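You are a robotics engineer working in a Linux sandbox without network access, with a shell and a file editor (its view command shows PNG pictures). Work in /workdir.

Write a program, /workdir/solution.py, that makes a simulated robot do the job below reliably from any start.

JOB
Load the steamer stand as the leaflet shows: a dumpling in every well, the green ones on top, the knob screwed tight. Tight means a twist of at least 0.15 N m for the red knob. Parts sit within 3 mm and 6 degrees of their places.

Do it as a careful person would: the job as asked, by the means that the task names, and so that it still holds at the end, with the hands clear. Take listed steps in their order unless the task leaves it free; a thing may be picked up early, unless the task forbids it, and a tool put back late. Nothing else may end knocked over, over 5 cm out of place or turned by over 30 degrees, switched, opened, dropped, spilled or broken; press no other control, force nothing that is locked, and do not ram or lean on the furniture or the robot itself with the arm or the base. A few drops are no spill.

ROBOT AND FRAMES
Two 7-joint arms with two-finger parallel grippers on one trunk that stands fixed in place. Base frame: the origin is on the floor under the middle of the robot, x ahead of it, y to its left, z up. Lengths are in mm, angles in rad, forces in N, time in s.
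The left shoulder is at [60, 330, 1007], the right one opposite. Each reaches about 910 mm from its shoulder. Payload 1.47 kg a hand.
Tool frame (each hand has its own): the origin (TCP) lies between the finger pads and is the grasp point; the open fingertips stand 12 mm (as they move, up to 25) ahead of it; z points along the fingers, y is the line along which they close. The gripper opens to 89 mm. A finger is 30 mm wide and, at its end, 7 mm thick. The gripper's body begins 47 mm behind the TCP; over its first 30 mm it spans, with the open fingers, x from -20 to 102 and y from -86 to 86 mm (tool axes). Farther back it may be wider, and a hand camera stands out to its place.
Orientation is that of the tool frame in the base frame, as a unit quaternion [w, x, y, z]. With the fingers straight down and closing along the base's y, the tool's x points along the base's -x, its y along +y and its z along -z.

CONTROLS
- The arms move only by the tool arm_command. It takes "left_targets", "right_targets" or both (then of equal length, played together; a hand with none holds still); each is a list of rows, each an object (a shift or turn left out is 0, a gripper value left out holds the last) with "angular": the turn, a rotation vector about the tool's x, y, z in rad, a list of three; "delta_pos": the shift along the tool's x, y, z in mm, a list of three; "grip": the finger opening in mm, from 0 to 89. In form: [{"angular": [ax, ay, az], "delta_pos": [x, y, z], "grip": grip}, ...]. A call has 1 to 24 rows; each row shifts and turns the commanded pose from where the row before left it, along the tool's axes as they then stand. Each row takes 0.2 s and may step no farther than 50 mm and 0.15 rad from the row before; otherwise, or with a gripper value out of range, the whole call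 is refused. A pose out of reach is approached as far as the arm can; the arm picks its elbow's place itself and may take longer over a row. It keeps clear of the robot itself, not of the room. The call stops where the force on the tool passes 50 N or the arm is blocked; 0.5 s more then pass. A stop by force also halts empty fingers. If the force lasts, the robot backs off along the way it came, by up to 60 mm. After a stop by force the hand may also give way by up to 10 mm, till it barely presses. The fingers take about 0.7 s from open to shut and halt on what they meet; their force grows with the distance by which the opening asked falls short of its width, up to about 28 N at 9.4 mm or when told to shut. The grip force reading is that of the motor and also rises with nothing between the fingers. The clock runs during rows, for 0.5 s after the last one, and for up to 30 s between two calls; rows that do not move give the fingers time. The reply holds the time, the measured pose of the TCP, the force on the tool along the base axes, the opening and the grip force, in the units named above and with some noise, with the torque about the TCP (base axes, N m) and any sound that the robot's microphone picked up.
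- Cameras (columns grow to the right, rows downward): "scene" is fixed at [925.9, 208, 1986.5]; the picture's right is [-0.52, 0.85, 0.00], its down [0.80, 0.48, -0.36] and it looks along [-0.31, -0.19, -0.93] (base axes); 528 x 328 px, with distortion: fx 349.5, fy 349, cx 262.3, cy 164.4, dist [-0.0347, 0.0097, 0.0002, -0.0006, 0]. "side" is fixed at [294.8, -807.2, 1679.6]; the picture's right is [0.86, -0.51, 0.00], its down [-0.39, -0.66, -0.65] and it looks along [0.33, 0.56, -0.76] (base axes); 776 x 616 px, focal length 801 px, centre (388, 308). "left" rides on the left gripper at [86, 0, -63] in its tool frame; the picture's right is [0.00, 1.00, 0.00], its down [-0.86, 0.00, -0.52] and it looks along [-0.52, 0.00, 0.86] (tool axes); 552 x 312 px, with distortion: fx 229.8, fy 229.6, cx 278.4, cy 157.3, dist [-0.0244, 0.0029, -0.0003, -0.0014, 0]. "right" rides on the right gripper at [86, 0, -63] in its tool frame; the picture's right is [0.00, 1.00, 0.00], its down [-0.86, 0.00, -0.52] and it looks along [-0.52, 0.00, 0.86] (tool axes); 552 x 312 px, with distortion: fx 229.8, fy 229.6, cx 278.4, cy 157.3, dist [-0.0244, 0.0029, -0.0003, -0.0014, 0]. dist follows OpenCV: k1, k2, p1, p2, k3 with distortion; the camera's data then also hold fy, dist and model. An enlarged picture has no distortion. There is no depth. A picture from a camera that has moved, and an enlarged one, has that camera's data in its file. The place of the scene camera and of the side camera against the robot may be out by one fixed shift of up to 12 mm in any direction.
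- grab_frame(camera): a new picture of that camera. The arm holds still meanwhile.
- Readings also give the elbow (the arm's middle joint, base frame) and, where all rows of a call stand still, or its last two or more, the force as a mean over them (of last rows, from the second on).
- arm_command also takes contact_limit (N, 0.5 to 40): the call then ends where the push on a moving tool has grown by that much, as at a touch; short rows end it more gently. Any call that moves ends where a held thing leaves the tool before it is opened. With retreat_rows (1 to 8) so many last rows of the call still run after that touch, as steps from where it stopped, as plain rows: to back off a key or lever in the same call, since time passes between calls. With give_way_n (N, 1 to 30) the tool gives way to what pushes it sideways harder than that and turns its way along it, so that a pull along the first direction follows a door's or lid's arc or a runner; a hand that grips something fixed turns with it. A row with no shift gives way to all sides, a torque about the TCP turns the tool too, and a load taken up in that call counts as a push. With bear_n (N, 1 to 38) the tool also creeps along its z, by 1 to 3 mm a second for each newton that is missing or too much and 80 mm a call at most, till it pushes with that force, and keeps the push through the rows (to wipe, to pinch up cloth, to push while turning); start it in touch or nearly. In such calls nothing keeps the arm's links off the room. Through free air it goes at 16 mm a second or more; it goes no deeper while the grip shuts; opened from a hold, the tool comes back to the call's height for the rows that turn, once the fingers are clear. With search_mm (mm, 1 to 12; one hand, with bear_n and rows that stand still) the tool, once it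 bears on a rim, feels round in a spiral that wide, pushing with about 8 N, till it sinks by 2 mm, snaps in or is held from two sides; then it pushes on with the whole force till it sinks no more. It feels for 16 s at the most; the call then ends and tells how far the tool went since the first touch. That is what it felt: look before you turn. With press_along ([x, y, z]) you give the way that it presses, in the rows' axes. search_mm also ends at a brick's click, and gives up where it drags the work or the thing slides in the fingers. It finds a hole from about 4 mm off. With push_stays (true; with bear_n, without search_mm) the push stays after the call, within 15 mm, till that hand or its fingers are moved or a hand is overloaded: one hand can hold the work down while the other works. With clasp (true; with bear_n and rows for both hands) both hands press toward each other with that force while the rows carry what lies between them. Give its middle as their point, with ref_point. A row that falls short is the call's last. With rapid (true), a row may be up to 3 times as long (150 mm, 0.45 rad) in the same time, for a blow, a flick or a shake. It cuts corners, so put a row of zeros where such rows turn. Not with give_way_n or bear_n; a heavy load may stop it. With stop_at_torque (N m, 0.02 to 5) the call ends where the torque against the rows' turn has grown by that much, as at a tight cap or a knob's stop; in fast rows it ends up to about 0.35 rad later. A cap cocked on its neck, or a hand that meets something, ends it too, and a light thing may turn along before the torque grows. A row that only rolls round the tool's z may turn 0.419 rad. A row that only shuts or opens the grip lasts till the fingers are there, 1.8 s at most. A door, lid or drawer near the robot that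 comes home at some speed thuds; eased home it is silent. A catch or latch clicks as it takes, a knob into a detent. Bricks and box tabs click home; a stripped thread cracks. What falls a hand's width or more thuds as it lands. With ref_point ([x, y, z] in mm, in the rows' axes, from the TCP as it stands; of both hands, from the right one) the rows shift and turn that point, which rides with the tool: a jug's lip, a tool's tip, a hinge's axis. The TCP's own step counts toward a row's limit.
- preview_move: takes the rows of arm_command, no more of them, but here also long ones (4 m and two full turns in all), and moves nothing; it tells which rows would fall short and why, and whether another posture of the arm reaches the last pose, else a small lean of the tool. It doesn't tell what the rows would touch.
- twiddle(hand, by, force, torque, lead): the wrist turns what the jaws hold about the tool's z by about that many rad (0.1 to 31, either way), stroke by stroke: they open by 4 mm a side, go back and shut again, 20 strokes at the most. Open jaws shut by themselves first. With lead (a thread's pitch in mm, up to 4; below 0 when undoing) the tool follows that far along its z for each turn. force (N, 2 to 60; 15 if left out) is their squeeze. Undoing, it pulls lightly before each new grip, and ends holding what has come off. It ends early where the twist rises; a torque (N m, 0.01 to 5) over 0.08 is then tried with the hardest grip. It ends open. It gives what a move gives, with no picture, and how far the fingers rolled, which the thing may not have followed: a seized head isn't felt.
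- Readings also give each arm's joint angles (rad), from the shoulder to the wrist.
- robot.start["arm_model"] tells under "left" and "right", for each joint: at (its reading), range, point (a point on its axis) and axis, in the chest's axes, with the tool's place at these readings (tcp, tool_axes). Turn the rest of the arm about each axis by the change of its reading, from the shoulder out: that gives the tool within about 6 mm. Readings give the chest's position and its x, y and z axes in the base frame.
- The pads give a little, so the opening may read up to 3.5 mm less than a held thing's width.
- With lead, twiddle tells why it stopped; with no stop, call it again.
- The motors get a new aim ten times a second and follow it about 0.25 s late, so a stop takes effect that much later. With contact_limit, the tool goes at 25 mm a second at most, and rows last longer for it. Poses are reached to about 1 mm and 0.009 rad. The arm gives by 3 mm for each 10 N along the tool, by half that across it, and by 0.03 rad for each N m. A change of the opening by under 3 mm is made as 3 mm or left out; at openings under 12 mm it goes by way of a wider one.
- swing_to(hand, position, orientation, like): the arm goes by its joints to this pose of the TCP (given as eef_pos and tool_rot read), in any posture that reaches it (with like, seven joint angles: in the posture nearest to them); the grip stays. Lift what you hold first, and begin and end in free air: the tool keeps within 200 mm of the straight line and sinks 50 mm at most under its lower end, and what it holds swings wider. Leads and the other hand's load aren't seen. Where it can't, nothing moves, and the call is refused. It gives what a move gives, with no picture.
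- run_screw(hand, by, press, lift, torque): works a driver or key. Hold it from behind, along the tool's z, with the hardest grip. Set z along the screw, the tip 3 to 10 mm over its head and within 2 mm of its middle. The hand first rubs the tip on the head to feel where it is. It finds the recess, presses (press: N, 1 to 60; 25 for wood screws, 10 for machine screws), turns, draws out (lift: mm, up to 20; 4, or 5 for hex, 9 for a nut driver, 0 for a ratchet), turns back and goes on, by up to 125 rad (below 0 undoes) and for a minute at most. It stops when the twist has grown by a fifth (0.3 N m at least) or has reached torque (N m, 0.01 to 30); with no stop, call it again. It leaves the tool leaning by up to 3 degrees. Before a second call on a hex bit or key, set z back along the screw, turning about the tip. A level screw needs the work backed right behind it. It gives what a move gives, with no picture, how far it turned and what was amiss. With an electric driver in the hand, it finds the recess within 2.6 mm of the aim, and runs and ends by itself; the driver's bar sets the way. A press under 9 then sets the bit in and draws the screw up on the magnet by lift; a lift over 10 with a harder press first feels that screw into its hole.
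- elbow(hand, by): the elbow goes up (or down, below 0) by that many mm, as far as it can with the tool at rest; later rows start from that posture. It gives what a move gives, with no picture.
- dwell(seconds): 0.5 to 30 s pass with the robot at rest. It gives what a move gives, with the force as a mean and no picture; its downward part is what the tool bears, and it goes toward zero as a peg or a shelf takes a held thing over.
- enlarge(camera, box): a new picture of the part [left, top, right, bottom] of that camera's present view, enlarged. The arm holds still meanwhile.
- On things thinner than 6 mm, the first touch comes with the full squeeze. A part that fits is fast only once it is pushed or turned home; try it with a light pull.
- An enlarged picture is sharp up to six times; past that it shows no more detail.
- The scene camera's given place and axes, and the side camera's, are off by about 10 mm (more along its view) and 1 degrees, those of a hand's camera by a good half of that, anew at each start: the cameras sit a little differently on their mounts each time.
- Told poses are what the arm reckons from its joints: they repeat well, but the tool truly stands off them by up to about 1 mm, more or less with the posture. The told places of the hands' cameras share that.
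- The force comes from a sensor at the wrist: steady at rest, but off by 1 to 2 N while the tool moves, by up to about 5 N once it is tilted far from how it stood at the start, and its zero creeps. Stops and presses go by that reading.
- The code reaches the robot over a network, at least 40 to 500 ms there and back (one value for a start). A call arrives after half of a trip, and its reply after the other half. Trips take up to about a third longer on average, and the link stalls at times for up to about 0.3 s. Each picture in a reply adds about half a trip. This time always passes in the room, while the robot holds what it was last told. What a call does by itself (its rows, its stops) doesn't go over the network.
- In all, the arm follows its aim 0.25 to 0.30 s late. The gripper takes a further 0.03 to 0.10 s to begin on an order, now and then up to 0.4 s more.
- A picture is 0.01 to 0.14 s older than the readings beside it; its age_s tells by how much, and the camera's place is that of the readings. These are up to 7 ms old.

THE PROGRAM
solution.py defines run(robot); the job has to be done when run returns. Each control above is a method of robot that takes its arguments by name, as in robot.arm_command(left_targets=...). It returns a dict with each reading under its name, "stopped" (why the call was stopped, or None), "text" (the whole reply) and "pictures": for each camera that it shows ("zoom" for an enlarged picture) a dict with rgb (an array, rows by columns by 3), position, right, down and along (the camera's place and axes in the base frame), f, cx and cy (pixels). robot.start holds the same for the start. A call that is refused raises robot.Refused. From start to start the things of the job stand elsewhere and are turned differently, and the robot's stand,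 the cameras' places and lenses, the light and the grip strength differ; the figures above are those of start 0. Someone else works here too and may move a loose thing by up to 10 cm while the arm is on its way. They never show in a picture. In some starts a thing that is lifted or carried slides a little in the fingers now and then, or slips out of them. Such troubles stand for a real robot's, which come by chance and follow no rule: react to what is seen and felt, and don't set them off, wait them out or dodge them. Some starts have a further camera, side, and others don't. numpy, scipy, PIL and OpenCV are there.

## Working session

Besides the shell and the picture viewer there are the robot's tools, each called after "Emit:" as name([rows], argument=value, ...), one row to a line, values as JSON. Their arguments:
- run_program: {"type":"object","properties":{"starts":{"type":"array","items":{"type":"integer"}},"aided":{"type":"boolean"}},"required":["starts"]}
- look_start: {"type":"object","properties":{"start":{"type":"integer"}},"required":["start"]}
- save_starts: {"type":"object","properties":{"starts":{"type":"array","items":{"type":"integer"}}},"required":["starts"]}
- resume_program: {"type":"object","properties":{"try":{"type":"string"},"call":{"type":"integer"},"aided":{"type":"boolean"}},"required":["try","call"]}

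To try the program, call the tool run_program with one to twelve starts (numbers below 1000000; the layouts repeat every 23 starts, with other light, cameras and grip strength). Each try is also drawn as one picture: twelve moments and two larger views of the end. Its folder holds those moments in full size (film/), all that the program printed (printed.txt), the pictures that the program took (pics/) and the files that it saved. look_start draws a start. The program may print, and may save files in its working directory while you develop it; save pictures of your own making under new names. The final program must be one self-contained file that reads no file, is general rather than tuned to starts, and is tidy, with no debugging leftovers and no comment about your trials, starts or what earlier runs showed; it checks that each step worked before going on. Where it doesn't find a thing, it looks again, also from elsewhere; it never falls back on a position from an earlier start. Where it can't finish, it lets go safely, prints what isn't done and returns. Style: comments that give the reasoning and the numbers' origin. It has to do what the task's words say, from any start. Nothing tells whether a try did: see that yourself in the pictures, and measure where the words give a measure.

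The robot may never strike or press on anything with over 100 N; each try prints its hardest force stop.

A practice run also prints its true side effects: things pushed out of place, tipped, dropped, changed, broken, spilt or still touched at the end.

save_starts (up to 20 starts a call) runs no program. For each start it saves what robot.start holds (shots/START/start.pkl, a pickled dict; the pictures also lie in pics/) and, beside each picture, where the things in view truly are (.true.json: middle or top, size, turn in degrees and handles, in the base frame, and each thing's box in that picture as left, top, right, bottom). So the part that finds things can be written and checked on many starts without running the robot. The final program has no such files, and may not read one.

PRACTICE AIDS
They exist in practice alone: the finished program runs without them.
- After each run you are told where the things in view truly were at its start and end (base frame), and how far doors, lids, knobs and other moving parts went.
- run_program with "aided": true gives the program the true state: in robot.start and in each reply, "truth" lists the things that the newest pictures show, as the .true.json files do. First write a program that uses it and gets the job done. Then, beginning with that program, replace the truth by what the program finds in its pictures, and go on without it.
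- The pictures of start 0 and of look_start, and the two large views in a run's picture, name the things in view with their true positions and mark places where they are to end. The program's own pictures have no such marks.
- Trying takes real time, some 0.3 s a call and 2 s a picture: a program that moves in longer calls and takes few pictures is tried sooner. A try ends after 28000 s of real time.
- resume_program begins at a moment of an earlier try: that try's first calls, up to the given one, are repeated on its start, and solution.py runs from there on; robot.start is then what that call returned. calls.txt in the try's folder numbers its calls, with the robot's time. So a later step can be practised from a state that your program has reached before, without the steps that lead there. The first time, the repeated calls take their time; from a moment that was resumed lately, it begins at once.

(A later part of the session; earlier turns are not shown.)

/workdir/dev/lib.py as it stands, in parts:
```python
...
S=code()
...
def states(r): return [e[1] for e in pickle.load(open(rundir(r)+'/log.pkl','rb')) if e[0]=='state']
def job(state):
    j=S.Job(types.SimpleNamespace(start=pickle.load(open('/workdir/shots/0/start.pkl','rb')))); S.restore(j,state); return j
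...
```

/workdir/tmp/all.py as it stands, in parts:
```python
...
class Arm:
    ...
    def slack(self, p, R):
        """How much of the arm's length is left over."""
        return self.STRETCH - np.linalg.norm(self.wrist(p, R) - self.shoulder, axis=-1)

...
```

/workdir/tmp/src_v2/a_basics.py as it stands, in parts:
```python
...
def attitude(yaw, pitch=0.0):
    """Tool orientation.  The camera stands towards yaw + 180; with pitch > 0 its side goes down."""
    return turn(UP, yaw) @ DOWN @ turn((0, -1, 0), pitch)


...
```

Emit:
run_program(starts=[203,205,206,207,208,209,210,211,212,213])

```text
start 203: the program ran to its end; ended at 1741 s after 885 calls; force stops 0; side effects: none; picture: runs/049_start203/film.png
truly, at the start (base frame, mm): steamer stand middle [628.0, -10.0, 853.0], turned -90.0 degrees; short spacer middle [719.0, -360.0, 780.0], turned -5.0 degrees; steamer plate middle [692.0, 509.0, 777.0], turned 175.0 degrees; wheat dumpling middle [677.0, -188.0, 783.0], turned -51.0 degrees; wheat dumpling middle [515.0, -266.0, 783.0], turned -35.0 degrees; wheat dumpling middle [523.0, -188.0, 783.0], turned 31.0 degrees; wheat dumpling middle [599.0, -332.0, 783.0], turned -67.0 degrees; long spacer middle [523.0, -72.0, 788.0], turned 155.0 degrees; steamer plate middle [566.0, 302.0, 777.0], turned -70.0 degrees; wheat dumpling middle [655.0, -483.0, 778.0], turned 95.0 degrees; wheat dumpling middle [608.0, -415.0, 783.0], turned 168.0 degrees; wheat dumpling middle [745.0, -413.0, 778.0], turned 9.0 degrees; wheat dumpling middle [609.0, -196.0, 783.0], turned -101.0 degrees; long spacer middle [523.0, 1.0, 788.0], turned -30.0 degrees; steamer plate middle [650.0, 154.0, 777.0], turned -50.0 degrees; spinach dumpling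 middle [536.0, -336.0, 783.0], turned -81.0 degrees
truly, at the end (base frame, mm): steamer stand middle [629.0, -9.0, 853.0], turned -98.0 degrees; short spacer middle [630.0, -9.0, 914.0], turned 53.0 degrees; steamer plate middle [630.0, -9.0, 903.0], turned 83.0 degrees; wheat dumpling middle [664.0, 18.0, 821.0], turned -63.0 degrees; wheat dumpling middle [603.0, 26.0, 821.0], turned -16.0 degrees; wheat dumpling middle [663.0, 18.0, 867.0], turned 63.0 degrees; wheat dumpling middle [655.0, -43.0, 867.0], turned -49.0 degrees; long spacer middle [630.0, -9.0, 876.0], turned 165.0 degrees; steamer plate middle [629.0, -9.0, 857.0], turned -97.0 degrees; wheat dumpling middle [594.0, -36.0, 867.0], turned 88.0 degrees; wheat dumpling middle [596.0, -34.0, 821.0], turned -144.0 degrees; wheat dumpling middle [603.0, 25.0, 867.0], turned 45.0 degrees; wheat dumpling middle [655.0, -41.0, 821.0], turned -68.0 degrees; long spacer middle [629.0, -8.0, 830.0], turned -28.0 degrees; steamer plate middle [629.0, -8.0, 811.0], turned -97.0 degrees; spinach dumpling middle [665.0, 18.0, 913.0], turned -48.0 degrees
The stand is loaded and its knob is tight.
real 2202

start 205: the program ran to its end; ended at 1909 s after 943 calls; force stops 0; side effects: none; picture: runs/049_start205/film.png
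truly, at the start (base frame, mm): steamer stand middle [678.0, 40.0, 853.0], turned -90.0 degrees; short spacer middle [555.0, 59.0, 780.0], turned -133.0 degrees; steamer plate middle [643.0, 582.0, 777.0], turned 166.0 degrees; wheat dumpling middle [577.0, -211.0, 783.0], turned -140.0 degrees; wheat dumpling middle [659.0, -291.0, 783.0], turned 71.0 degrees; wheat dumpling middle [557.0, 141.0, 783.0], turned 149.0 degrees; wheat dumpling middle [792.0, -164.0, 779.0], turned -71.0 degrees; long spacer middle [663.0, -50.0, 788.0], turned 26.0 degrees; steamer plate middle [616.0, 352.0, 777.0], turned -70.0 degrees; wheat dumpling middle [721.0, -66.0, 783.0], turned 50.0 degrees; wheat dumpling middle [555.0, -55.0, 783.0], turned -121.0 degrees; wheat dumpling middle [571.0, -479.0, 774.0], turned 102.0 degrees; wheat dumpling middle [725.0, -178.0, 783.0], turned 178.0 degrees; long spacer middle [596.0, -108.0, 788.0], turned -119.0 degrees; steamer plate middle [700.0, 204.0, 777.0], turned -50.0 degrees; spinach dumpling middle [549.0, -284.0, 783.0], turned -64.0 degrees
truly, at the end (base frame, mm): steamer stand middle [677.0, 40.0, 853.0], turned -90.0 degrees; short spacer middle [677.0, 40.0, 792.0], turned -111.0 degrees; steamer plate middle [676.0, 40.0, 903.0], turned -180.0 degrees; wheat dumpling middle [708.0, 10.0, 867.0], turned -129.0 degrees; wheat dumpling middle [708.0, 71.0, 867.0], turned 86.0 degrees; wheat dumpling middle [647.0, 10.0, 821.0], turned 159.0 degrees; wheat dumpling middle [647.0, 10.0, 867.0], turned -83.0 degrees; long spacer middle [677.0, 39.0, 830.0], turned 10.0 degrees; steamer plate middle [676.0, 40.0, 857.0], turned -90.0 degrees; wheat dumpling middle [708.0, 9.0, 821.0], turned 73.0 degrees; wheat dumpling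 middle [709.0, 70.0, 821.0], turned -104.0 degrees; wheat dumpling middle [645.0, 70.0, 867.0], turned -30.0 degrees; wheat dumpling middle [648.0, 70.0, 821.0], turned -163.0 degrees; long spacer middle [677.0, 39.0, 876.0], turned -97.0 degrees; steamer plate middle [677.0, 40.0, 811.0], turned -90.0 degrees; spinach dumpling middle [706.0, 10.0, 913.0], turned -44.0 degrees
Step 16: a part slipped out of the fingers.
The stand is loaded and its knob is tight.
real 2332

start 206: the program ran to its end; ended at 1304 s after 742 calls; force stops 0; side effects: none; picture: runs/049_start206/film.png
truly, at the start (base frame, mm): steamer stand middle [624.0, -8.0, 853.0], turned -90.0 degrees; short spacer middle [550.0, -120.0, 780.0], turned 68.0 degrees; steamer plate middle [642.0, 534.0, 777.0], turned 156.0 degrees; wheat dumpling middle [676.0, -199.0, 783.0], turned 73.0 degrees; wheat dumpling middle [605.0, -339.0, 783.0], turned 71.0 degrees; wheat dumpling middle [499.0, -185.0, 783.0], turned -66.0 degrees; wheat dumpling middle [672.0, -266.0, 783.0], turned 137.0 degrees; long spacer middle [497.0, 103.0, 788.0], turned 57.0 degrees; steamer plate middle [561.0, 304.0, 777.0], turned -70.0 degrees; wheat dumpling middle [595.0, -401.0, 783.0], turned 9.0 degrees; wheat dumpling middle [506.0, -269.0, 783.0], turned 179.0 degrees; wheat dumpling middle [675.0, -335.0, 783.0], turned -145.0 degrees; wheat dumpling middle [709.0, -419.0, 783.0], turned -91.0 degrees; long spacer middle [491.0, -35.0, 788.0], turned 113.0 degrees; steamer plate middle [645.0, 156.0, 777.0], turned -50.0 degrees; spinach dumpling middle [565.0, -275.0, 783.0], turned 158.0 degrees
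truly, at the end (base frame, mm): steamer stand middle [624.0, -8.0, 853.0], turned -92.0 degrees; short spacer middle [624.0, -7.0, 914.0], turned 108.0 degrees; steamer plate middle [624.0, -8.0, 903.0], turned 88.0 degrees; wheat dumpling middle [657.0, 21.0, 821.0], turned 69.0 degrees; wheat dumpling middle [593.0, -37.0, 867.0], turned 104.0 degrees; wheat dumpling middle [653.0, -39.0, 821.0], turned -59.0 degrees; wheat dumpling middle [595.0, 24.0, 821.0], turned 160.0 degrees; long spacer middle [623.0, -8.0, 876.0], turned 49.0 degrees; steamer plate middle [624.0, -8.0, 857.0], turned -92.0 degrees; wheat dumpling middle [653.0, -39.0, 867.0], turned 42.0 degrees; wheat dumpling middle [593.0, -36.0, 821.0], turned -163.0 degrees; wheat dumpling middle [656.0, 22.0, 867.0], turned -112.0 degrees; wheat dumpling middle [595.0, 24.0, 867.0], turned -54.0 degrees; long spacer middle [624.0, -8.0, 830.0], turned 120.0 degrees; steamer plate middle [624.0, -8.0, 811.0], turned -93.0 degrees; spinach dumpling middle [594.0, 24.0, 913.0], turned -179.0 degrees
Step 13: the fingers missed the long spacer.
The stand is loaded and its knob is tight.
real 1781

start 207: the program ran to its end; ended at 1433 s after 820 calls; force stops 0; side effects: none; picture: runs/049_start207/film.png
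truly, at the start (base frame, mm): steamer stand middle [578.0, 40.0, 853.0], turned -90.0 degrees; short spacer middle [521.0, -64.0, 780.0], turned 129.0 degrees; steamer plate middle [631.0, 582.0, 777.0], turned -67.0 degrees; wheat dumpling middle [630.0, -151.0, 783.0], turned 73.0 degrees; wheat dumpling middle [559.0, -291.0, 783.0], turned 71.0 degrees; wheat dumpling middle [487.0, -151.0, 783.0], turned 104.0 degrees; wheat dumpling middle [655.0, -218.0, 783.0], turned 77.0 degrees; long spacer middle [444.0, -7.0, 788.0], turned 24.0 degrees; steamer plate middle [516.0, 352.0, 777.0], turned -70.0 degrees; wheat dumpling middle [557.0, -358.0, 783.0], turned 71.0 degrees; wheat dumpling middle [622.0, -377.0, 783.0], turned 96.0 degrees; wheat dumpling middle [663.0, -315.0, 783.0], turned -125.0 degrees; wheat dumpling middle [559.0, -146.0, 783.0], turned -101.0 degrees; long spacer middle [603.0, -70.0, 788.0], turned -90.0 degrees; steamer plate middle [600.0, 204.0, 777.0], turned -50.0 degrees; spinach dumpling middle [693.0, -405.0, 779.0], turned 142.0 degrees
truly, at the end (base frame, mm): steamer stand middle [577.0, 39.0, 853.0], turned -97.0 degrees; short spacer middle [578.0, 39.0, 914.0], turned 150.0 degrees; steamer plate middle [577.0, 38.0, 903.0], turned -98.0 degrees; wheat dumpling middle [611.0, 65.0, 821.0], turned -33.0 degrees; wheat dumpling middle [551.0, 73.0, 867.0], turned 104.0 degrees; wheat dumpling middle [543.0, 13.0, 821.0], turned 118.0 degrees; wheat dumpling middle [550.0, 74.0, 821.0], turned 111.0 degrees; long spacer middle [577.0, 39.0, 876.0], turned 13.0 degrees; steamer plate middle [577.0, 38.0, 857.0], turned -98.0 degrees; wheat dumpling middle [611.0, 65.0, 867.0], turned 99.0 degrees; wheat dumpling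 middle [544.0, 12.0, 867.0], turned 129.0 degrees; wheat dumpling middle [604.0, 5.0, 867.0], turned -97.0 degrees; wheat dumpling middle [603.0, 6.0, 821.0], turned -98.0 degrees; long spacer middle [577.0, 38.0, 830.0], turned -91.0 degrees; steamer plate middle [577.0, 39.0, 811.0], turned -98.0 degrees; spinach dumpling middle [544.0, 12.0, 913.0], turned 149.0 degrees
Step 1: the fingers missed the short spacer.
The stand is loaded and its knob is tight.
real 1893

start 208: the program ran to its end; ended at 1683 s after 935 calls; force stops 0; side effects: none; picture: runs/049_start208/film.png
truly, at the start (base frame, mm): steamer stand middle [578.0, 90.0, 853.0], turned -90.0 degrees; short spacer middle [453.0, 41.0, 780.0], turned -97.0 degrees; steamer plate middle [624.0, 622.0, 777.0], turned -29.0 degrees; wheat dumpling middle [693.0, -170.0, 779.0], turned 88.0 degrees; wheat dumpling middle [559.0, -241.0, 783.0], turned 71.0 degrees; wheat dumpling middle [473.0, 102.0, 783.0], turned 32.0 degrees; wheat dumpling middle [647.0, -347.0, 783.0], turned -16.0 degrees; long spacer middle [577.0, -184.0, 788.0], turned 46.0 degrees; steamer plate middle [516.0, 402.0, 777.0], turned -70.0 degrees; wheat dumpling middle [557.0, -308.0, 783.0], turned 71.0 degrees; wheat dumpling middle [491.0, -215.0, 783.0], turned 178.0 degrees; wheat dumpling middle [629.0, -237.0, 783.0], turned -145.0 degrees; wheat dumpling middle [559.0, -96.0, 783.0], turned -101.0 degrees; long spacer middle [603.0, -20.0, 788.0], turned -90.0 degrees; steamer plate middle [600.0, 254.0, 777.0], turned -50.0 degrees; spinach dumpling middle [534.0, -427.0, 774.0], turned 57.0 degrees
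truly, at the end (base frame, mm): steamer stand middle [577.0, 90.0, 853.0], turned -93.0 degrees; short spacer middle [577.0, 89.0, 792.0], turned -87.0 degrees; steamer plate middle [577.0, 90.0, 903.0], turned -93.0 degrees; wheat dumpling middle [548.0, 123.0, 867.0], turned -100.0 degrees; wheat dumpling middle [610.0, 119.0, 867.0], turned 107.0 degrees; wheat dumpling middle [606.0, 59.0, 867.0], turned 2.0 degrees; wheat dumpling middle [545.0, 62.0, 867.0], turned 21.0 degrees; long spacer middle [577.0, 90.0, 876.0], turned 79.0 degrees; steamer plate middle [577.0, 91.0, 857.0], turned -93.0 degrees; wheat dumpling middle [548.0, 123.0, 821.0], turned 122.0 degrees; wheat dumpling middle [608.0, 119.0, 821.0], turned 120.0 degrees; wheat dumpling middle [545.0, 63.0, 821.0], turned -129.0 degrees; wheat dumpling middle [605.0, 60.0, 821.0], turned -95.0 degrees; long spacer middle [577.0, 90.0, 830.0], turned -117.0 degrees; steamer plate middle [576.0, 91.0, 811.0], turned -3.0 degrees; spinach dumpling middle [549.0, 121.0, 913.0], turned -31.0 degrees
Step 10: the fingers missed the wheat dumpling.
The stand is loaded and its knob is tight.
real 2118

start 209: the program ran to its end; ended at 1410 s after 875 calls; force stops 0; side effects: none; picture: runs/049_start209/film.png
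truly, at the start (base frame, mm): steamer stand middle [578.0, -10.0, 853.0], turned -90.0 degrees; short spacer middle [703.0, -204.0, 769.0], turned 83.0 degrees; steamer plate middle [581.0, 487.0, 777.0], turned 87.0 degrees; wheat dumpling middle [630.0, -201.0, 783.0], turned 73.0 degrees; wheat dumpling middle [559.0, -341.0, 783.0], turned 71.0 degrees; wheat dumpling middle [556.0, -136.0, 783.0], turned -108.0 degrees; wheat dumpling middle [626.0, -268.0, 783.0], turned 137.0 degrees; long spacer middle [680.0, -239.0, 788.0], turned 70.0 degrees; steamer plate middle [516.0, 302.0, 777.0], turned -70.0 degrees; wheat dumpling middle [561.0, -420.0, 783.0], turned 123.0 degrees; wheat dumpling middle [490.0, -270.0, 783.0], turned -154.0 degrees; wheat dumpling middle [481.0, -345.0, 783.0], turned 101.0 degrees; wheat dumpling middle [559.0, -196.0, 783.0], turned -101.0 degrees; long spacer middle [467.0, -18.0, 788.0], turned 90.0 degrees; steamer plate middle [600.0, 154.0, 777.0], turned -50.0 degrees; spinach dumpling middle [465.0, -106.0, 783.0], turned 131.0 degrees
truly, at the end (base frame, mm): steamer stand middle [577.0, -9.0, 853.0], turned -91.0 degrees; short spacer middle [577.0, -9.0, 914.0], turned -66.0 degrees; steamer plate middle [577.0, -9.0, 903.0], turned -1.0 degrees; wheat dumpling middle [606.0, -40.0, 821.0], turned 82.0 degrees; wheat dumpling middle [608.0, 20.0, 867.0], turned 105.0 degrees; wheat dumpling middle [607.0, 21.0, 821.0], turned -134.0 degrees; wheat dumpling middle [547.0, 23.0, 821.0], turned 155.0 degrees; long spacer middle [577.0, -9.0, 876.0], turned 111.0 degrees; steamer plate middle [577.0, -10.0, 857.0], turned -91.0 degrees; wheat dumpling middle [548.0, 22.0, 867.0], turned -174.0 degrees; wheat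 dumpling middle [545.0, -38.0, 821.0], turned -135.0 degrees; wheat dumpling middle [608.0, -41.0, 867.0], turned 140.0 degrees; wheat dumpling middle [546.0, -39.0, 867.0], turned -83.0 degrees; long spacer middle [577.0, -9.0, 830.0], turned 92.0 degrees; steamer plate middle [576.0, -9.0, 811.0], turned -92.0 degrees; spinach dumpling middle [607.0, -41.0, 913.0], turned 120.0 degrees
Step 7: a part slipped out of the fingers.
Step 15: the fingers missed the green dumpling.
The stand is loaded and its knob is tight.
real 1880

start 210: the program ran to its end; ended at 1676 s after 1008 calls; force stops 0; side effects: none; picture: runs/049_start210/film.png
truly, at the start (base frame, mm): steamer stand middle [678.0, 90.0, 853.0], turned -90.0 degrees; short spacer middle [774.0, 29.0, 780.0], turned 26.0 degrees; steamer plate middle [678.0, 611.0, 777.0], turned 150.0 degrees; wheat dumpling middle [560.0, -95.0, 783.0], turned 153.0 degrees; wheat dumpling middle [659.0, -241.0, 783.0], turned 71.0 degrees; wheat dumpling middle [562.0, -164.0, 783.0], turned 81.0 degrees; wheat dumpling middle [726.0, -168.0, 783.0], turned 137.0 degrees; long spacer middle [564.0, -20.0, 788.0], turned -56.0 degrees; steamer plate middle [616.0, 402.0, 777.0], turned -70.0 degrees; wheat dumpling middle [657.0, -308.0, 783.0], turned 71.0 degrees; wheat dumpling middle [669.0, -391.0, 779.0], turned 118.0 degrees; wheat dumpling middle [744.0, -253.0, 783.0], turned 18.0 degrees; wheat dumpling middle [659.0, -96.0, 783.0], turned -101.0 degrees; long spacer middle [555.0, 173.0, 788.0], turned -23.0 degrees; steamer plate middle [700.0, 254.0, 777.0], turned -50.0 degrees; spinach dumpling middle [586.0, -270.0, 783.0], turned -105.0 degrees
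truly, at the end (base frame, mm): steamer stand middle [677.0, 91.0, 853.0], turned -93.0 degrees; short spacer middle [677.0, 91.0, 914.0], turned -8.0 degrees; steamer plate middle [677.0, 90.0, 903.0], turned 86.0 degrees; wheat dumpling middle [709.0, 121.0, 821.0], turned 154.0 degrees; wheat dumpling middle [710.0, 120.0, 867.0], turned -6.0 degrees; wheat dumpling middle [649.0, 123.0, 821.0], turned 83.0 degrees; wheat dumpling middle [645.0, 63.0, 821.0], turned 159.0 degrees; long spacer middle [677.0, 91.0, 876.0], turned -56.0 degrees; steamer plate middle [677.0, 91.0, 857.0], turned -94.0 degrees; wheat dumpling middle [707.0, 59.0, 867.0], turned 88.0 degrees; wheat dumpling middle [648.0, 123.0, 867.0], turned -134.0 degrees; wheat dumpling middle [645.0, 63.0, 867.0], turned -10.0 degrees; wheat dumpling middle [704.0, 58.0, 821.0], turned 11.0 degrees; long spacer middle [677.0, 91.0, 830.0], turned -36.0 degrees; steamer plate middle [677.0, 91.0, 811.0], turned -94.0 degrees; spinach dumpling middle [648.0, 123.0, 913.0], turned 154.0 degrees
Step 9: a part slipped out of the fingers.
Step 17: a part slipped out of the fingers.
The stand is loaded and its knob is tight.
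real 2158

start 211: the program ran to its end; ended at 1480 s after 847 calls; force stops 0; side effects: none; picture: runs/049_start211/film.png
truly, at the start (base frame, mm): steamer stand middle [678.0, 40.0, 853.0], turned -90.0 degrees; short spacer middle [570.0, 128.0, 780.0], turned 157.0 degrees; steamer plate middle [673.0, 587.0, 777.0], turned 150.0 degrees; wheat dumpling middle [573.0, -135.0, 783.0], turned -103.0 degrees; wheat dumpling middle [659.0, -291.0, 783.0], turned 71.0 degrees; wheat dumpling middle [550.0, -58.0, 783.0], turned -153.0 degrees; wheat dumpling middle [695.0, -479.0, 774.0], turned 16.0 degrees; long spacer middle [551.0, 25.0, 788.0], turned -97.0 degrees; steamer plate middle [616.0, 352.0, 777.0], turned -70.0 degrees; wheat dumpling middle [608.0, -79.0, 783.0], turned 87.0 degrees; wheat dumpling middle [727.0, -216.0, 783.0], turned 164.0 degrees; wheat dumpling middle [598.0, -439.0, 779.0], turned 148.0 degrees; wheat dumpling middle [668.0, -138.0, 783.0], turned 164.0 degrees; long spacer middle [607.0, -204.0, 788.0], turned -145.0 degrees; steamer plate middle [700.0, 204.0, 777.0], turned -50.0 degrees; spinach dumpling middle [731.0, -151.0, 783.0], turned 42.0 degrees
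truly, at the end (base frame, mm): steamer stand middle [676.0, 42.0, 853.0], turned -97.0 degrees; short spacer middle [675.0, 41.0, 914.0], turned 160.0 degrees; steamer plate middle [675.0, 42.0, 903.0], turned 173.0 degrees; wheat dumpling middle [648.0, 74.0, 821.0], turned -90.0 degrees; wheat dumpling middle [710.0, 67.0, 867.0], turned 86.0 degrees; wheat dumpling middle [709.0, 67.0, 821.0], turned -166.0 degrees; wheat dumpling middle [649.0, 75.0, 867.0], turned -170.0 degrees; long spacer middle [676.0, 41.0, 830.0], turned -109.0 degrees; steamer plate middle [675.0, 41.0, 857.0], turned -97.0 degrees; wheat dumpling middle [703.0, 8.0, 821.0], turned 90.0 degrees; wheat dumpling middle [703.0, 8.0, 867.0], turned 169.0 degrees; wheat dumpling middle [642.0, 14.0, 867.0], turned 2.0 degrees; wheat dumpling middle [642.0, 15.0, 821.0], turned 168.0 degrees; long spacer middle [676.0, 42.0, 876.0], turned -145.0 degrees; steamer plate middle [675.0, 41.0, 811.0], turned -96.0 degrees; spinach dumpling middle [703.0, 8.0, 913.0], turned 36.0 degrees
Step 12: a wheat dumpling is not where it was.
Step 20: a pose was out of reach.
The stand is loaded and its knob is tight.
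While clearing away: a pose was out of reach.
While clearing away: a pose was out of reach.
real 1926

start 212: the program ran to its end; ended at 1505 s after 831 calls; force stops 0; side effects: none; picture: runs/049_start212/film.png
truly, at the start (base frame, mm): steamer stand middle [628.0, -60.0, 853.0], turned -90.0 degrees; short spacer middle [539.0, -203.0, 780.0], turned -77.0 degrees; steamer plate middle [610.0, 458.0, 777.0], turned -165.0 degrees; wheat dumpling middle [672.0, -226.0, 783.0], turned 168.0 degrees; wheat dumpling middle [609.0, -391.0, 783.0], turned 71.0 degrees; wheat dumpling middle [537.0, -251.0, 783.0], turned 104.0 degrees; wheat dumpling middle [722.0, -332.0, 783.0], turned -144.0 degrees; long spacer middle [591.0, -161.0, 788.0], turned 139.0 degrees; steamer plate middle [566.0, 252.0, 777.0], turned -70.0 degrees; wheat dumpling middle [607.0, -458.0, 783.0], turned 71.0 degrees; wheat dumpling middle [540.0, -320.0, 783.0], turned -154.0 degrees; wheat dumpling middle [670.0, -576.0, 774.0], turned 62.0 degrees; wheat dumpling middle [609.0, -246.0, 783.0], turned -101.0 degrees; long spacer middle [510.0, -168.0, 788.0], turned -80.0 degrees; steamer plate middle [650.0, 104.0, 777.0], turned -50.0 degrees; spinach dumpling middle [522.0, -424.0, 783.0], turned -54.0 degrees
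truly, at the end (base frame, mm): steamer stand middle [629.0, -60.0, 853.0], turned -91.0 degrees; short spacer middle [629.0, -60.0, 914.0], turned -50.0 degrees; steamer plate middle [629.0, -60.0, 903.0], turned 179.0 degrees; wheat dumpling middle [661.0, -30.0, 821.0], turned 161.0 degrees; wheat dumpling middle [660.0, -30.0, 867.0], turned 105.0 degrees; wheat dumpling middle [659.0, -90.0, 821.0], turned 128.0 degrees; wheat dumpling middle [598.0, -89.0, 821.0], turned -140.0 degrees; long spacer middle [629.0, -60.0, 830.0], turned -55.0 degrees; steamer plate middle [629.0, -60.0, 857.0], turned -91.0 degrees; wheat dumpling middle [659.0, -91.0, 867.0], turned 109.0 degrees; wheat dumpling middle [599.0, -28.0, 821.0], turned -131.0 degrees; wheat dumpling middle [597.0, -90.0, 867.0], turned -48.0 degrees; wheat dumpling middle [599.0, -29.0, 867.0], turned -82.0 degrees; long spacer middle [629.0, -59.0, 876.0], turned -69.0 degrees; steamer plate middle [629.0, -60.0, 811.0], turned -91.0 degrees; spinach dumpling middle [599.0, -28.0, 913.0], turned -4.0 degrees
The stand is loaded and its knob is tight.
real 2010

start 213: the program ran to its end; ended at 1480 s after 779 calls; force stops 0; side effects: none; picture: runs/049_start213/film.png
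truly, at the start (base frame, mm): steamer stand middle [628.0, 40.0, 853.0], turned -90.0 degrees; short spacer middle [497.0, 27.0, 780.0], turned 163.0 degrees; steamer plate middle [599.0, 562.0, 777.0], turned 26.0 degrees; wheat dumpling middle [680.0, -151.0, 783.0], turned 73.0 degrees; wheat dumpling middle [588.0, -285.0, 783.0], turned -86.0 degrees; wheat dumpling middle [614.0, -132.0, 783.0], turned 167.0 degrees; wheat dumpling middle [522.0, -55.0, 783.0], turned 119.0 degrees; long spacer middle [578.0, -78.0, 788.0], turned 113.0 degrees; steamer plate middle [566.0, 352.0, 777.0], turned -70.0 degrees; wheat dumpling middle [729.0, -382.0, 783.0], turned -3.0 degrees; wheat dumpling middle [527.0, -201.0, 783.0], turned 119.0 degrees; wheat dumpling middle [658.0, -226.0, 783.0], turned 72.0 degrees; wheat dumpling middle [724.0, -222.0, 783.0], turned 55.0 degrees; long spacer middle [543.0, -136.0, 788.0], turned 43.0 degrees; steamer plate middle [650.0, 204.0, 777.0], turned -50.0 degrees; spinach dumpling middle [502.0, -285.0, 783.0], turned -15.0 degrees
truly, at the end (base frame, mm): steamer stand middle [628.0, 39.0, 853.0], turned -93.0 degrees; short spacer middle [628.0, 39.0, 792.0], turned -178.0 degrees; steamer plate middle [628.0, 39.0, 903.0], turned -3.0 degrees; wheat dumpling middle [600.0, 70.0, 821.0], turned 120.0 degrees; wheat dumpling middle [596.0, 10.0, 867.0], turned -64.0 degrees; wheat dumpling middle [656.0, 7.0, 821.0], turned 173.0 degrees; wheat dumpling middle [596.0, 9.0, 821.0], turned 125.0 degrees; long spacer middle [628.0, 39.0, 830.0], turned 124.0 degrees; steamer plate middle [628.0, 38.0, 857.0], turned -93.0 degrees; wheat dumpling middle [599.0, 70.0, 867.0], turned 33.0 degrees; wheat dumpling middle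 [659.0, 66.0, 821.0], turned 76.0 degrees; wheat dumpling middle [656.0, 7.0, 867.0], turned 74.0 degrees; wheat dumpling middle [661.0, 67.0, 867.0], turned 46.0 degrees; long spacer middle [628.0, 39.0, 876.0], turned 49.0 degrees; steamer plate middle [628.0, 38.0, 811.0], turned -94.0 degrees; spinach dumpling middle [657.0, 7.0, 913.0], turned -28.0 degrees
Step 15: the fingers missed the green dumpling.
The stand is loaded and its knob is tight.
real 1924
```

```bash
cd /workdir; grep -v settle runs/049_start211/dbg.txt | cut -c1-330 | tail -32; tail -22 runs/049_start211/calls.txt | tr '\n' ';'; sed -n '95,$p' src/b_arm.py
```

```text
19 short spacer right [571. 128. 780.] tilt 0 pitch -20 [ 0.  0. 25.] ('final', np.float64(922.0), 0) mark -1.7 clock 1180.5
  hover [-0.58 -0.35 -0.01] 0.96 
  grip 19.7 28.1 err [ 0.17 -0.23 -0.48]
  rim [-0.5   0.13  0.22] 0.95 
  rod [ 0.28 -0.65  0.01] 0.83 [677.74  40.64 932.01]
  held [-0.04  0.09 23.69] moved [-0.5   0.09  0.09] turn [0.11 0.2  0.04] 0.96 19.7 
  enter [0. 0.] True [  0.12   0.02 -12.49] [-0.4 -1.2  0. ] [-0.1  0.1]
  down [0.12 0.02 0.01] [-0.3 -1.5  0.3]
  seated [ 0.   -0.6  -0.57] 0.97 tilt 0.0 yaw 45.1 
20 knob right [748. -70. 784.] tilt 0 pitch -20 [ 0.   0.  24.7] ('aside', array([570., -55., 784.]), 0) mark -1.6 clock 1219.5
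  hover [-0.07 -0.27 -0.02] 0.9 
  grip 31.6 27.4 err [ 0.32  0.09 -0.37]
  held [-1.2   0.05 26.  ] moved [-0.6   0.05  0.34] turn [0.75 0.46 0.27] 0.87 31.6 
  lowered [0.14 0.4  1.79] [-0.4 -1.4  0.1]
  inspect knob [570.05 -54.84 784.  ] tilt 0 0 match 0.97 0.91 
20 knob left [570. -55. 784.] tilt 0 pitch 0 [ 0.   0.  24.7] ('final', np.float64(943.0), 0) mark -1.5 clock 1067.2
  hover [-0.61 -0.64 -0.02] 0.99 
  grip 31.6 27.6 err [-0.14 -0.61  0.05]
  rim [-0.44 -0.36 -0.13] 1.0 
  rod [ 0.25 -0.79  0.  ] 0.85 [677.85  39.98 932.  ]
  held [-0.59 -0.04 14.31] moved [-0.11 -0.04  0.09] turn [ 0.53  0.59 -0.  ] 0.96 31.6 
   !! left stopped in row 13 (left hand): the force on the tool changed by as much as was asked; the commanded pose now l [] [677.6  39.2 961.4] [ 0.1 -1.1 -0.6]
   !! left stopped in row 7 (left hand): the force on the tool changed by as much as was asked; the commanded pose now li [] [677.3  39.8 961.5] [-0.2 -0.5 -0.1]
  enter [0. 0.] True [-0.23  0.55 -5.81] [-0.2 -0.5 -0.1] [ 0.4 -0.2]
  down [-0.23  0.55  4.19] [-0.2 -0.5 -0.1]
  twiddle None [-0.32 -0.05 -3.98] 46.1 ['clock: 1373.8', 'fingers rolled: 16.93', 'strokes: 6']
  twiddle None [ 1.58 -1.25 -7.08] 46.1 ['clock: 1438.2', 'fingers rolled: 15.708', 'strokes: 6']
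  twiddle the twist at the wrist rose to the torque asked for [-1.62 -0.55 -6.38] 47.3 ['clock: 1474.8', 'fingers rolled: 5.219', 'strokes: 4', 'stopped: the twist at the wrist rose to the torque asked for']
   !! left None ['left hand out of reach, approached as far as the arm can: row 2 (row 2: the arm is stretched; short by 11.0 mm and 0.0 rad)'] [675.   40.8 976.4] [-0.7 -0.5 -0.8]
!!! Step 20: a pose was out of reach.
   !! left None ['left hand out of reach, approached as far as the arm can: row 1 (row 1: the arm is stretched; short by 10.0 mm and 0.0 rad)'] [674.7  40.9 979.7] [-0.9 -0.6 -0.6]
   !! left None ['left hand out of reach, approached as far as the arm can: row 1 (row 1: the arm is stretched; short by 7.0 mm and 0.0 rad)'] [673.5  41.6 981.8] [-0.6 -0.4 -0.9]
826 1297.2 s arm_command;827 1298.2 s arm_command;828 1299.7 s arm_command;829 1301.0 s arm_command;830 1302.1 s arm_command;831 1303.2 s arm_command;832 1306.4 s arm_command;833 1307.3 s arm_command;834 1309.4 s arm_command;835 1310.5 s arm_command;836 1311.8 s arm_command;837 1373.8 s twiddle;838 1374.7 s arm_command;839 1438.2 s twiddle;840 1439.0 s arm_command;841 1474.8 s twiddle;842 1474.9 s enlarge;843 1476.1 s arm_command;844 1477.1 s arm_command;845 1478.0 s arm_command;846 1478.9 s arm_command;847 1479.8 s arm_command;    def present_twist(self):
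        """The commanded twist, on the side of joint 7's end where the joint really is."""
        by_joint = 180 + self.side * math.degrees(self.joints[6])
        return by_joint + wrap(self.twist(self.p, self.R) - by_joint)

    def sweep(self, start, twist, p, R):
        """Poses from start (a pose with this twist) to p, R, rolling the way round that joint 7 allows."""
        p0, R0 = start
        lean0, lean1 = (Rotation.from_matrix(swing(-r[:, 2])).as_rotvec() for r in (R0, R))
        roll = self.twist(p, R) - twist
        count = math.ceil(max(np.linalg.norm(p - p0) / 22, abs(roll) / 4, np.linalg.norm(lean1 - lean0) / 0.07, 1))
        t = np.arange(1, count + 1) / count
        ps = p0 + np.outer(t, p - p0)
        yaws = twist + roll * t + bearing(ps - self.shoulder)
        return ps, Rotation.from_rotvec(lean0 + np.outer(t, lean1 - lean0)).as_matrix() @ attitude(yaws)

    # ---- moving ----
    def send(self, rows, **options):
        """Play rows, 24 to a call.  True if they ended at a touch that was asked for."""
        for i in range(0, len(rows), 24):
            reply = self.read(self.robot.arm_command(**{self.name + "_targets": rows[i:i + 24]}, **options))
            if reply["stopped"] or "out of reach" in reply["text"]:
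                dbg('   !!', self.name, str(reply["stopped"])[:110], [l[:150] for l in reply["text"].split('\n') if 'out of reach' in l], self.at, self.force)  #DBG
                self.p, self.R = self.at, self.at_R
                if "as much as was asked" in str(reply["stopped"]):
                    return True
                if "left the tool" not in str(reply["stopped"]):
                    raise Bumped(reply["stopped"]) if reply["stopped"] else Stuck("a pose was out of reach")
                # Fingers that rebound from their aim set this stop off as well.
                if self.held and not self.grips():
                    self.held = None
                    raise Slipped("a part slipped out of the fingers")
                if any("delta_pos" in row for row in rows):
                    raise Halted
        return False

    def follow(self, ps, Rs, step=49.0, rest=0, grip=None, **options):
        """Run through these poses in rows of at most `step` mm and 0.149 rad, then `rest` still rows."""
        ps, Rs = np.array([self.p, *ps]), Rotation.from_matrix([self.R, *Rs])
        turns = (Rs[:-1].inv() * Rs[1:]).as_rotvec()
        cost = np.maximum(np.linalg.norm(np.diff(ps, axis=0), axis=1) / step, np.linalg.norm(turns, axis=1) / 0.149)
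        along = np.r_[0, np.cumsum(cost + 1e-9)]
        rows = []
        for t in np.linspace(0, along[-1], math.ceil(along[-1]) + 1)[1:]:
            i = min(np.searchsorted(along, t), len(cost)) - 1
            part = (t - along[i]) / (along[i + 1] - along[i])
            p, R = ps[i] + part * (ps[i + 1] - ps[i]), (Rs[i] * Rotation.from_rotvec(part * turns[i])).as_matrix()
            rows.append({"delta_pos": (self.R.T @ (p - self.p)).tolist(),
                         "angular": Rotation.from_matrix(self.R.T @ R).as_rotvec().tolist()})
            self.p, self.R = p, R
        if grip is not None:
            rows[0]["grip"] = self.opening = float(grip)
        try:
            return self.send(rows + [{}] * rest, **options)
        except Halted:       # go on from the stretch on which the hand stands
            away = np.linalg.norm(ps - self.p, axis=1)
            i = 1 + np.argmin(away[:-1] + away[1:] - np.linalg.norm(np.diff(ps, axis=0), axis=1))
            return self.follow(ps[i:], Rs[i:].as_matrix(), step, rest, **options)

    def line(self, p, R=None, **options):
        return self.follow([p], [self.R if R is None else R], **options)

    def settle(self):
        """In some postures the arm stays 3 or 4 mm short of its aim.  Its readings show that, so make it up."""
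        dbg('   settle', self.at - self.p, end=' ')  #DBG
        for _ in range(2):
            if np.linalg.norm(self.at - self.p) > 0.7:
                aim, self.p = self.p, self.at
                self.line(aim, rest=1)
                dbg(self.at - self.p, end=' ')  #DBG
        dbg()  #DBG

    def creep(self, p, step=2.5, limit=3.5):
        """Feel the way to p; False if something is in the way.  The moving sensor errs by up to 2 N,
        so a touch counts only if it comes again at the same place."""
        way, touched = unit(p - self.p), None
        while self.line(p, step=step, contact_limit=limit):
            if touched is not None and (self.at - touched) @ way < 2:
                return False
            touched = self.at
            self.line(touched - 3 * way)
        return True

    def fly(self, p, R):
        """Straight to a pose, or as near to it as the arm reaches; for heights where nothing stands."""
        ps, Rs = self.sweep((self.p, self.R), self.present_twist(), self.tucked(p, R), R)
        self.follow(self.tucked(ps, Rs), Rs, rest=2)
        self.lift_elbow()

    def lift_elbow(self):
        """The elbow drifts sideways as the hand moves about, which in time winds joint 1 up to its end."""
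        if 0.4 < abs(self.joints[2]) < 2.7:
            self.read(self.robot.elbow(hand=self.name, by=150))

    @property
    def parked(self):
        return np.linalg.norm(self.p - self.rest) < 5

    @property
    def flipped(self):
        """Whether the shoulder or the wrist has turned over, or a joint is near the end of its range."""
        return abs(self.joints[[0, 2, 4]]).max() > 1.9 or self.joints[5] < 0 or abs(self.joints[6]) > 3

    def retire(self):
        """From a safe height to the resting place, and into the posture that arm_model gives for it."""
        try:
            if not self.parked:
                self.fly(self.rest, attitude(180))
        except Stuck:      # a swing may sink by 50 mm and turn the hand over
            with suppress(Stuck):
                self.line(self.tucked(np.r_[self.p[:2], 1120], self.R))
        if abs(self.joints[2]) > 0.4 or self.flipped or not self.parked:
            self.read(self.robot.swing_to(hand=self.name, position=self.rest.tolist(), orientation=[0, 1, 0, 0],
                                          like=[-0.5, 0.27, 0, 1.53, 0, 1.34, -0.5]))
            self.p, self.R = self.at, self.at_R

    def grip(self, opening):
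        self.opening = float(opening)
        self.send([{"grip": self.opening}])

    def see_held(self):
        """How the part sits in the fingers now (it may have slid, and a plate droops); None if it isn't seen."""
        kind, guess = self.held.kind, self.held.carried(self.at, self.at_R)
        if kind is PLATE:
            view = self.camera.shoot([0, 60, 300, 312] if self.held.centre[1] < 0 else [252, 60, 552, 312])
            fit = fit_vents([view], guess, (5, 3, 8, 8, 8), 16)
            found = fit.match >= 8
        else:
            view = self.camera.shoot_at(guess.centre, max(kind.radius, kind.height / 2) + 10)
            squash = 1 - self.gap / (2 * kind.radius) if kind in DUMPLINGS else 0
            guess.frame = (np.eye(3) - squash * np.outer(self.at_R[:, 1], self.at_R[:, 1])) @ guess.frame
            fit = fit_outline([view], guess, (3, 0.4, 3, 6), axes=self.at_R)
            fit.frame = swing(unit(fit.axis))
            found = fit.match > 0.4
        held = fit.seen_from(self.at, self.at_R)
        dbg('  held', held.centre, 'moved', held.centre - self.held.centre, 'turn', np.degrees(np.cross(self.held.axis, held.axis)), round(fit.match, 2), self.gap, off(fit)); LOG.append(('fit', 'held', [view.n], pack(fit), true(fit)))  #DBG
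        return held if found else None

    def grips(self):
        """Whether the fingers, once at rest, are closed on the part that they should hold."""
        for _ in range(8):       # on a soft thing they may bounce for a few seconds
            gap, squeeze = self.gap, self.squeeze
            self.read(self.robot.dwell(seconds=0.5))
            if abs(self.gap - gap) < 0.5 and abs(self.squeeze - squeeze) < 1:
                break
        if abs(self.gap - self.jaws.width) > 4:
            return False
        # Empty fingers read up to 0.5 N, and at times a dumpling reads no more.
        return squeeze + self.squeeze > 2 or self.see_held() is not None

    def boxes(self, gap):
        """The hand at this gap, with what it holds."""
        if self.held is None:
            return hand_boxes(gap)
        shell = self.held.place(self.held.kind.shell)
        return np.vstack([hand_boxes(gap), np.c_[shell.min(0), shell.max(0)].ravel()])
```

View /workdir/runs/049_start211/film.png

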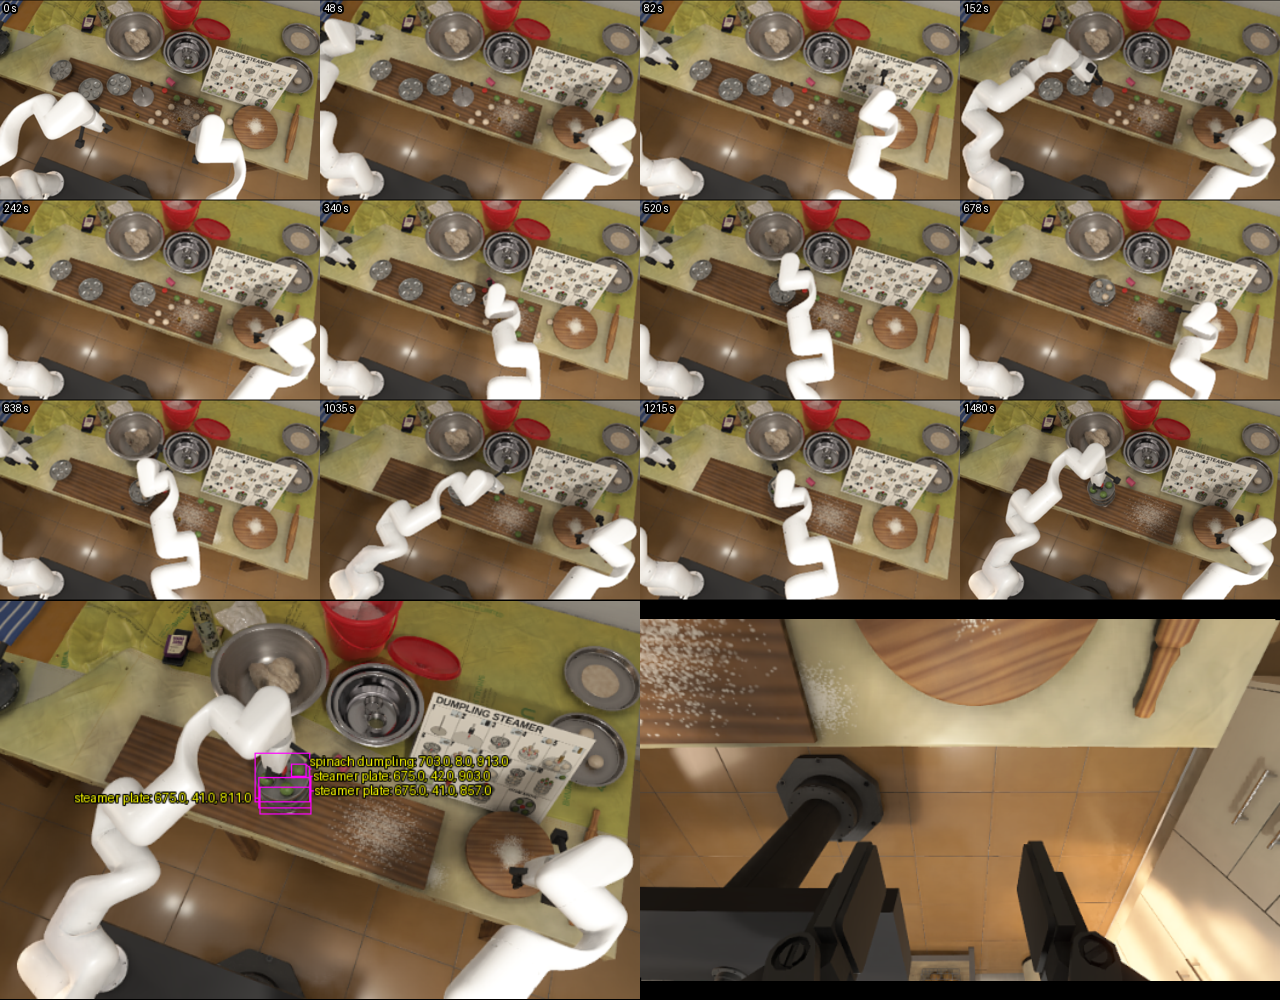

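```bash
cd /workdir && python3 - <<'E'
import sys; sys.path.insert(0,'dev')
from lib import *
j=job(states('049_start211')[-1]); a=j.arms[0]; R=S.attitude(180)
print(a.shoulder)
for p in ([675,40.8,976.4],[674.7,40.9,979.7],[673.5,41.6,981.8],[677.6,39.2,961.4],[677.6,39.2,977],[675,41,987]): print(p,a.slack(np.array(p,float),R).round(1))
E
grep -h "out of reach" runs/0[34]*/dbg.txt | grep -v '!!!' | cut -c1-230 | sed 's/hand out of reach, approached as far as the arm can//' | tail -14; grep -c "out of reach" runs/04[3-9]*/printed.txt | grep -v ":0"; grep -n "^class \|^def turn\|^def heading" -A3 src/a_basics.py | head -70; grep -n "class Thing" -B1 -A12 src/*.py; grep -n "def check_seat" -B12 -A26 src/g_job.py | grep DBG | cut -c1-120
```

```text
[  60.   329.9 1007. ]
[675, 40.8, 976.4] 7.8
[674.7, 40.9, 979.7] 7.0
[673.5, 41.6, 981.8] 7.6
[677.6, 39.2, 961.4] 9.8
[677.6, 39.2, 977] 4.8
[675, 41, 987] 4.2
   !! right None ['right : row 1 (row 1: joint 6, 7 at its end (1 is at the shoulder); short by 32.0 mm and 0.0 rad)'] [ 550.  -518.6 1051.6] [-0.7 -0.8 -0.5]
   !! right None ['right : row 1 (row 1: joint 6, 7 at its end (1 is at the shoulder); short by 40.0 mm and 0.087 rad)'] [ 549.4 -521.  1050.7] [-0.9 -0.7 -0.3]
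   !! right None ['right : row 1 (row 1: joint 6, 7 at its end (1 is at the shoulder); short by 31.0 mm and 0.0 rad)'] [ 548.4 -520.2 1054. ] [-1.  -0.7 -0.4]
   !! right None ['right : row 1 (row 1: joint 6, 7 at its end (1 is at the shoulder); short by 40.0 mm and 0.087 rad)'] [ 548.4 -521.7 1052.4] [-0.9 -0.8 -0.4]
   !! right None ['right : row 1 (row 1: joint 6, 7 at its end (1 is at the shoulder); short by 30.0 mm and 0.0 rad)'] [ 547.4 -521.1 1056.3] [-0.9 -0.5 -0.3]
   !! left None ['left : row 1 (row 1: joint 4 at its end (1 is at the shoulder); short by 11.0 mm and 0.017 rad)'] [ 641.2   24.7 1021.4] [ 0.3  0.  -2.3]
   !! left None ['left : row 1 (row 1: joint 4 at its end (1 is at the shoulder); short by 16.0 mm and 0.035 rad)'] [ 639.7   25.  1026.7] [ 0.2 -0.4 -2. ]
   !! right None ['right : row 9 (row 9: joint 6, 7 at its end (1 is at the shoulder); short by 8.0 mm and 0.017 rad)'] [ 565.5 -502.  1027.1] [-0.4 -0.4  0.4]
   !! right None ['right : row 1 (row 1: joint 6, 7 at its end (1 is at the shoulder); short by 43.0 mm and 0.0 rad)'] [ 564.4 -501.6 1030.4] [-0.8 -0.5  0.2]
   !! left None ['left : row 2 (row 2: the arm is stretched; short by 11.0 mm and 0.0 rad)'] [675.   40.8 976.4] [-0.7 -0.5 -0.8]
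   !! left None ['left : row 1 (row 1: the arm is stretched; short by 10.0 mm and 0.0 rad)'] [674.7  40.9 979.7] [-0.9 -0.6 -0.6]
   !! left None ['left : row 1 (row 1: the arm is stretched; short by 7.0 mm and 0.0 rad)'] [673.5  41.6 981.8] [-0.6 -0.4 -0.9]
   !! left None ['left : row 11 (row 11: joint 6, 7 at its end (1 is at the shoulder); short by 29.0 mm and 0.052 rad'] [ 557.5  522.3 1026.5] [ 0.2 -0.3  1.2]
   !! left None ['left : row 1 (row 1: joint 6, 7 at its end (1 is at the shoulder); short by 43.0 mm and 0.0 rad)'] [ 557.   522.1 1031.7] [0.2 0.3 0.9]
runs/049_start211/printed.txt:3
40:class Failure(Exception):
41-    """The job cannot be carried on."""
42-
43-
44:class Trouble(Exception):
45-    """A step went wrong in a way that a fresh look and another attempt may mend."""
46-    weight = 1         # how many attempts it uses up
47-
--
49:class Lost(Trouble):
50-    """Something is not where it was last seen."""
51-    weight = 2
52-
--
54:class Bumped(Lost):
55-    """The arm ran into something, so it must not try the same many times."""
56-    weight = 9
57-
--
59:class Stuck(Trouble):
60-    """A joint has come to its end."""
61-
62-
63:class Halted(Exception):
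64-    """The arm stopped as for a slip, but the part is still in the fingers."""
65-
66-
67:class Slipped(Lost):
68-    """A part has left the fingers."""
69-
70-
71:def turn(axis, degrees):
72-    """Rotation matrix (or a stack of them) about an axis."""
73-    return Rotation.from_rotvec(np.multiply.outer(np.radians(degrees), np.asarray(axis, float))).as_matrix()
74-
--
86:def heading(degrees):
87-    a = np.radians(degrees)
88-    return np.stack([np.cos(a), np.sin(a), np.zeros_like(a)], -1)
89-
src/d_shapes.py-78-@dataclass(eq=False)
src/d_shapes.py:79:class Thing:
src/d_shapes.py-80-    kind: Kind
src/d_shapes.py-81-    centre: np.ndarray         # half way up its axis
src/d_shapes.py-82-    frame: np.ndarray          # z is its axis
src/d_shapes.py-83-    match: float = 0.0         # the share of its outline that the pictures bore out
src/d_shapes.py-84-    sure: bool = False         # whether it is known which way up it lies
src/d_shapes.py-85-    misses: int = 0            # how often the hand has failed to take it
src/d_shapes.py-86-    moves: int = 0             # how often it has been set aside
src/d_shapes.py-87-
src/d_shapes.py-88-    @property
src/d_shapes.py-89-    def axis(self):
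src/d_shapes.py-90-        return self.frame[:, 2]
src/d_shapes.py-91-
671-            dbg('  enter', miss[:2], entered, arm.at - touch, arm.force, push[:2])  #DBG
689-            dbg('  seated', fit.centre - seat.centre, round(fit.match, 2), 'tilt', round(tilt_of(fit.axis), 1), 'yaw
```

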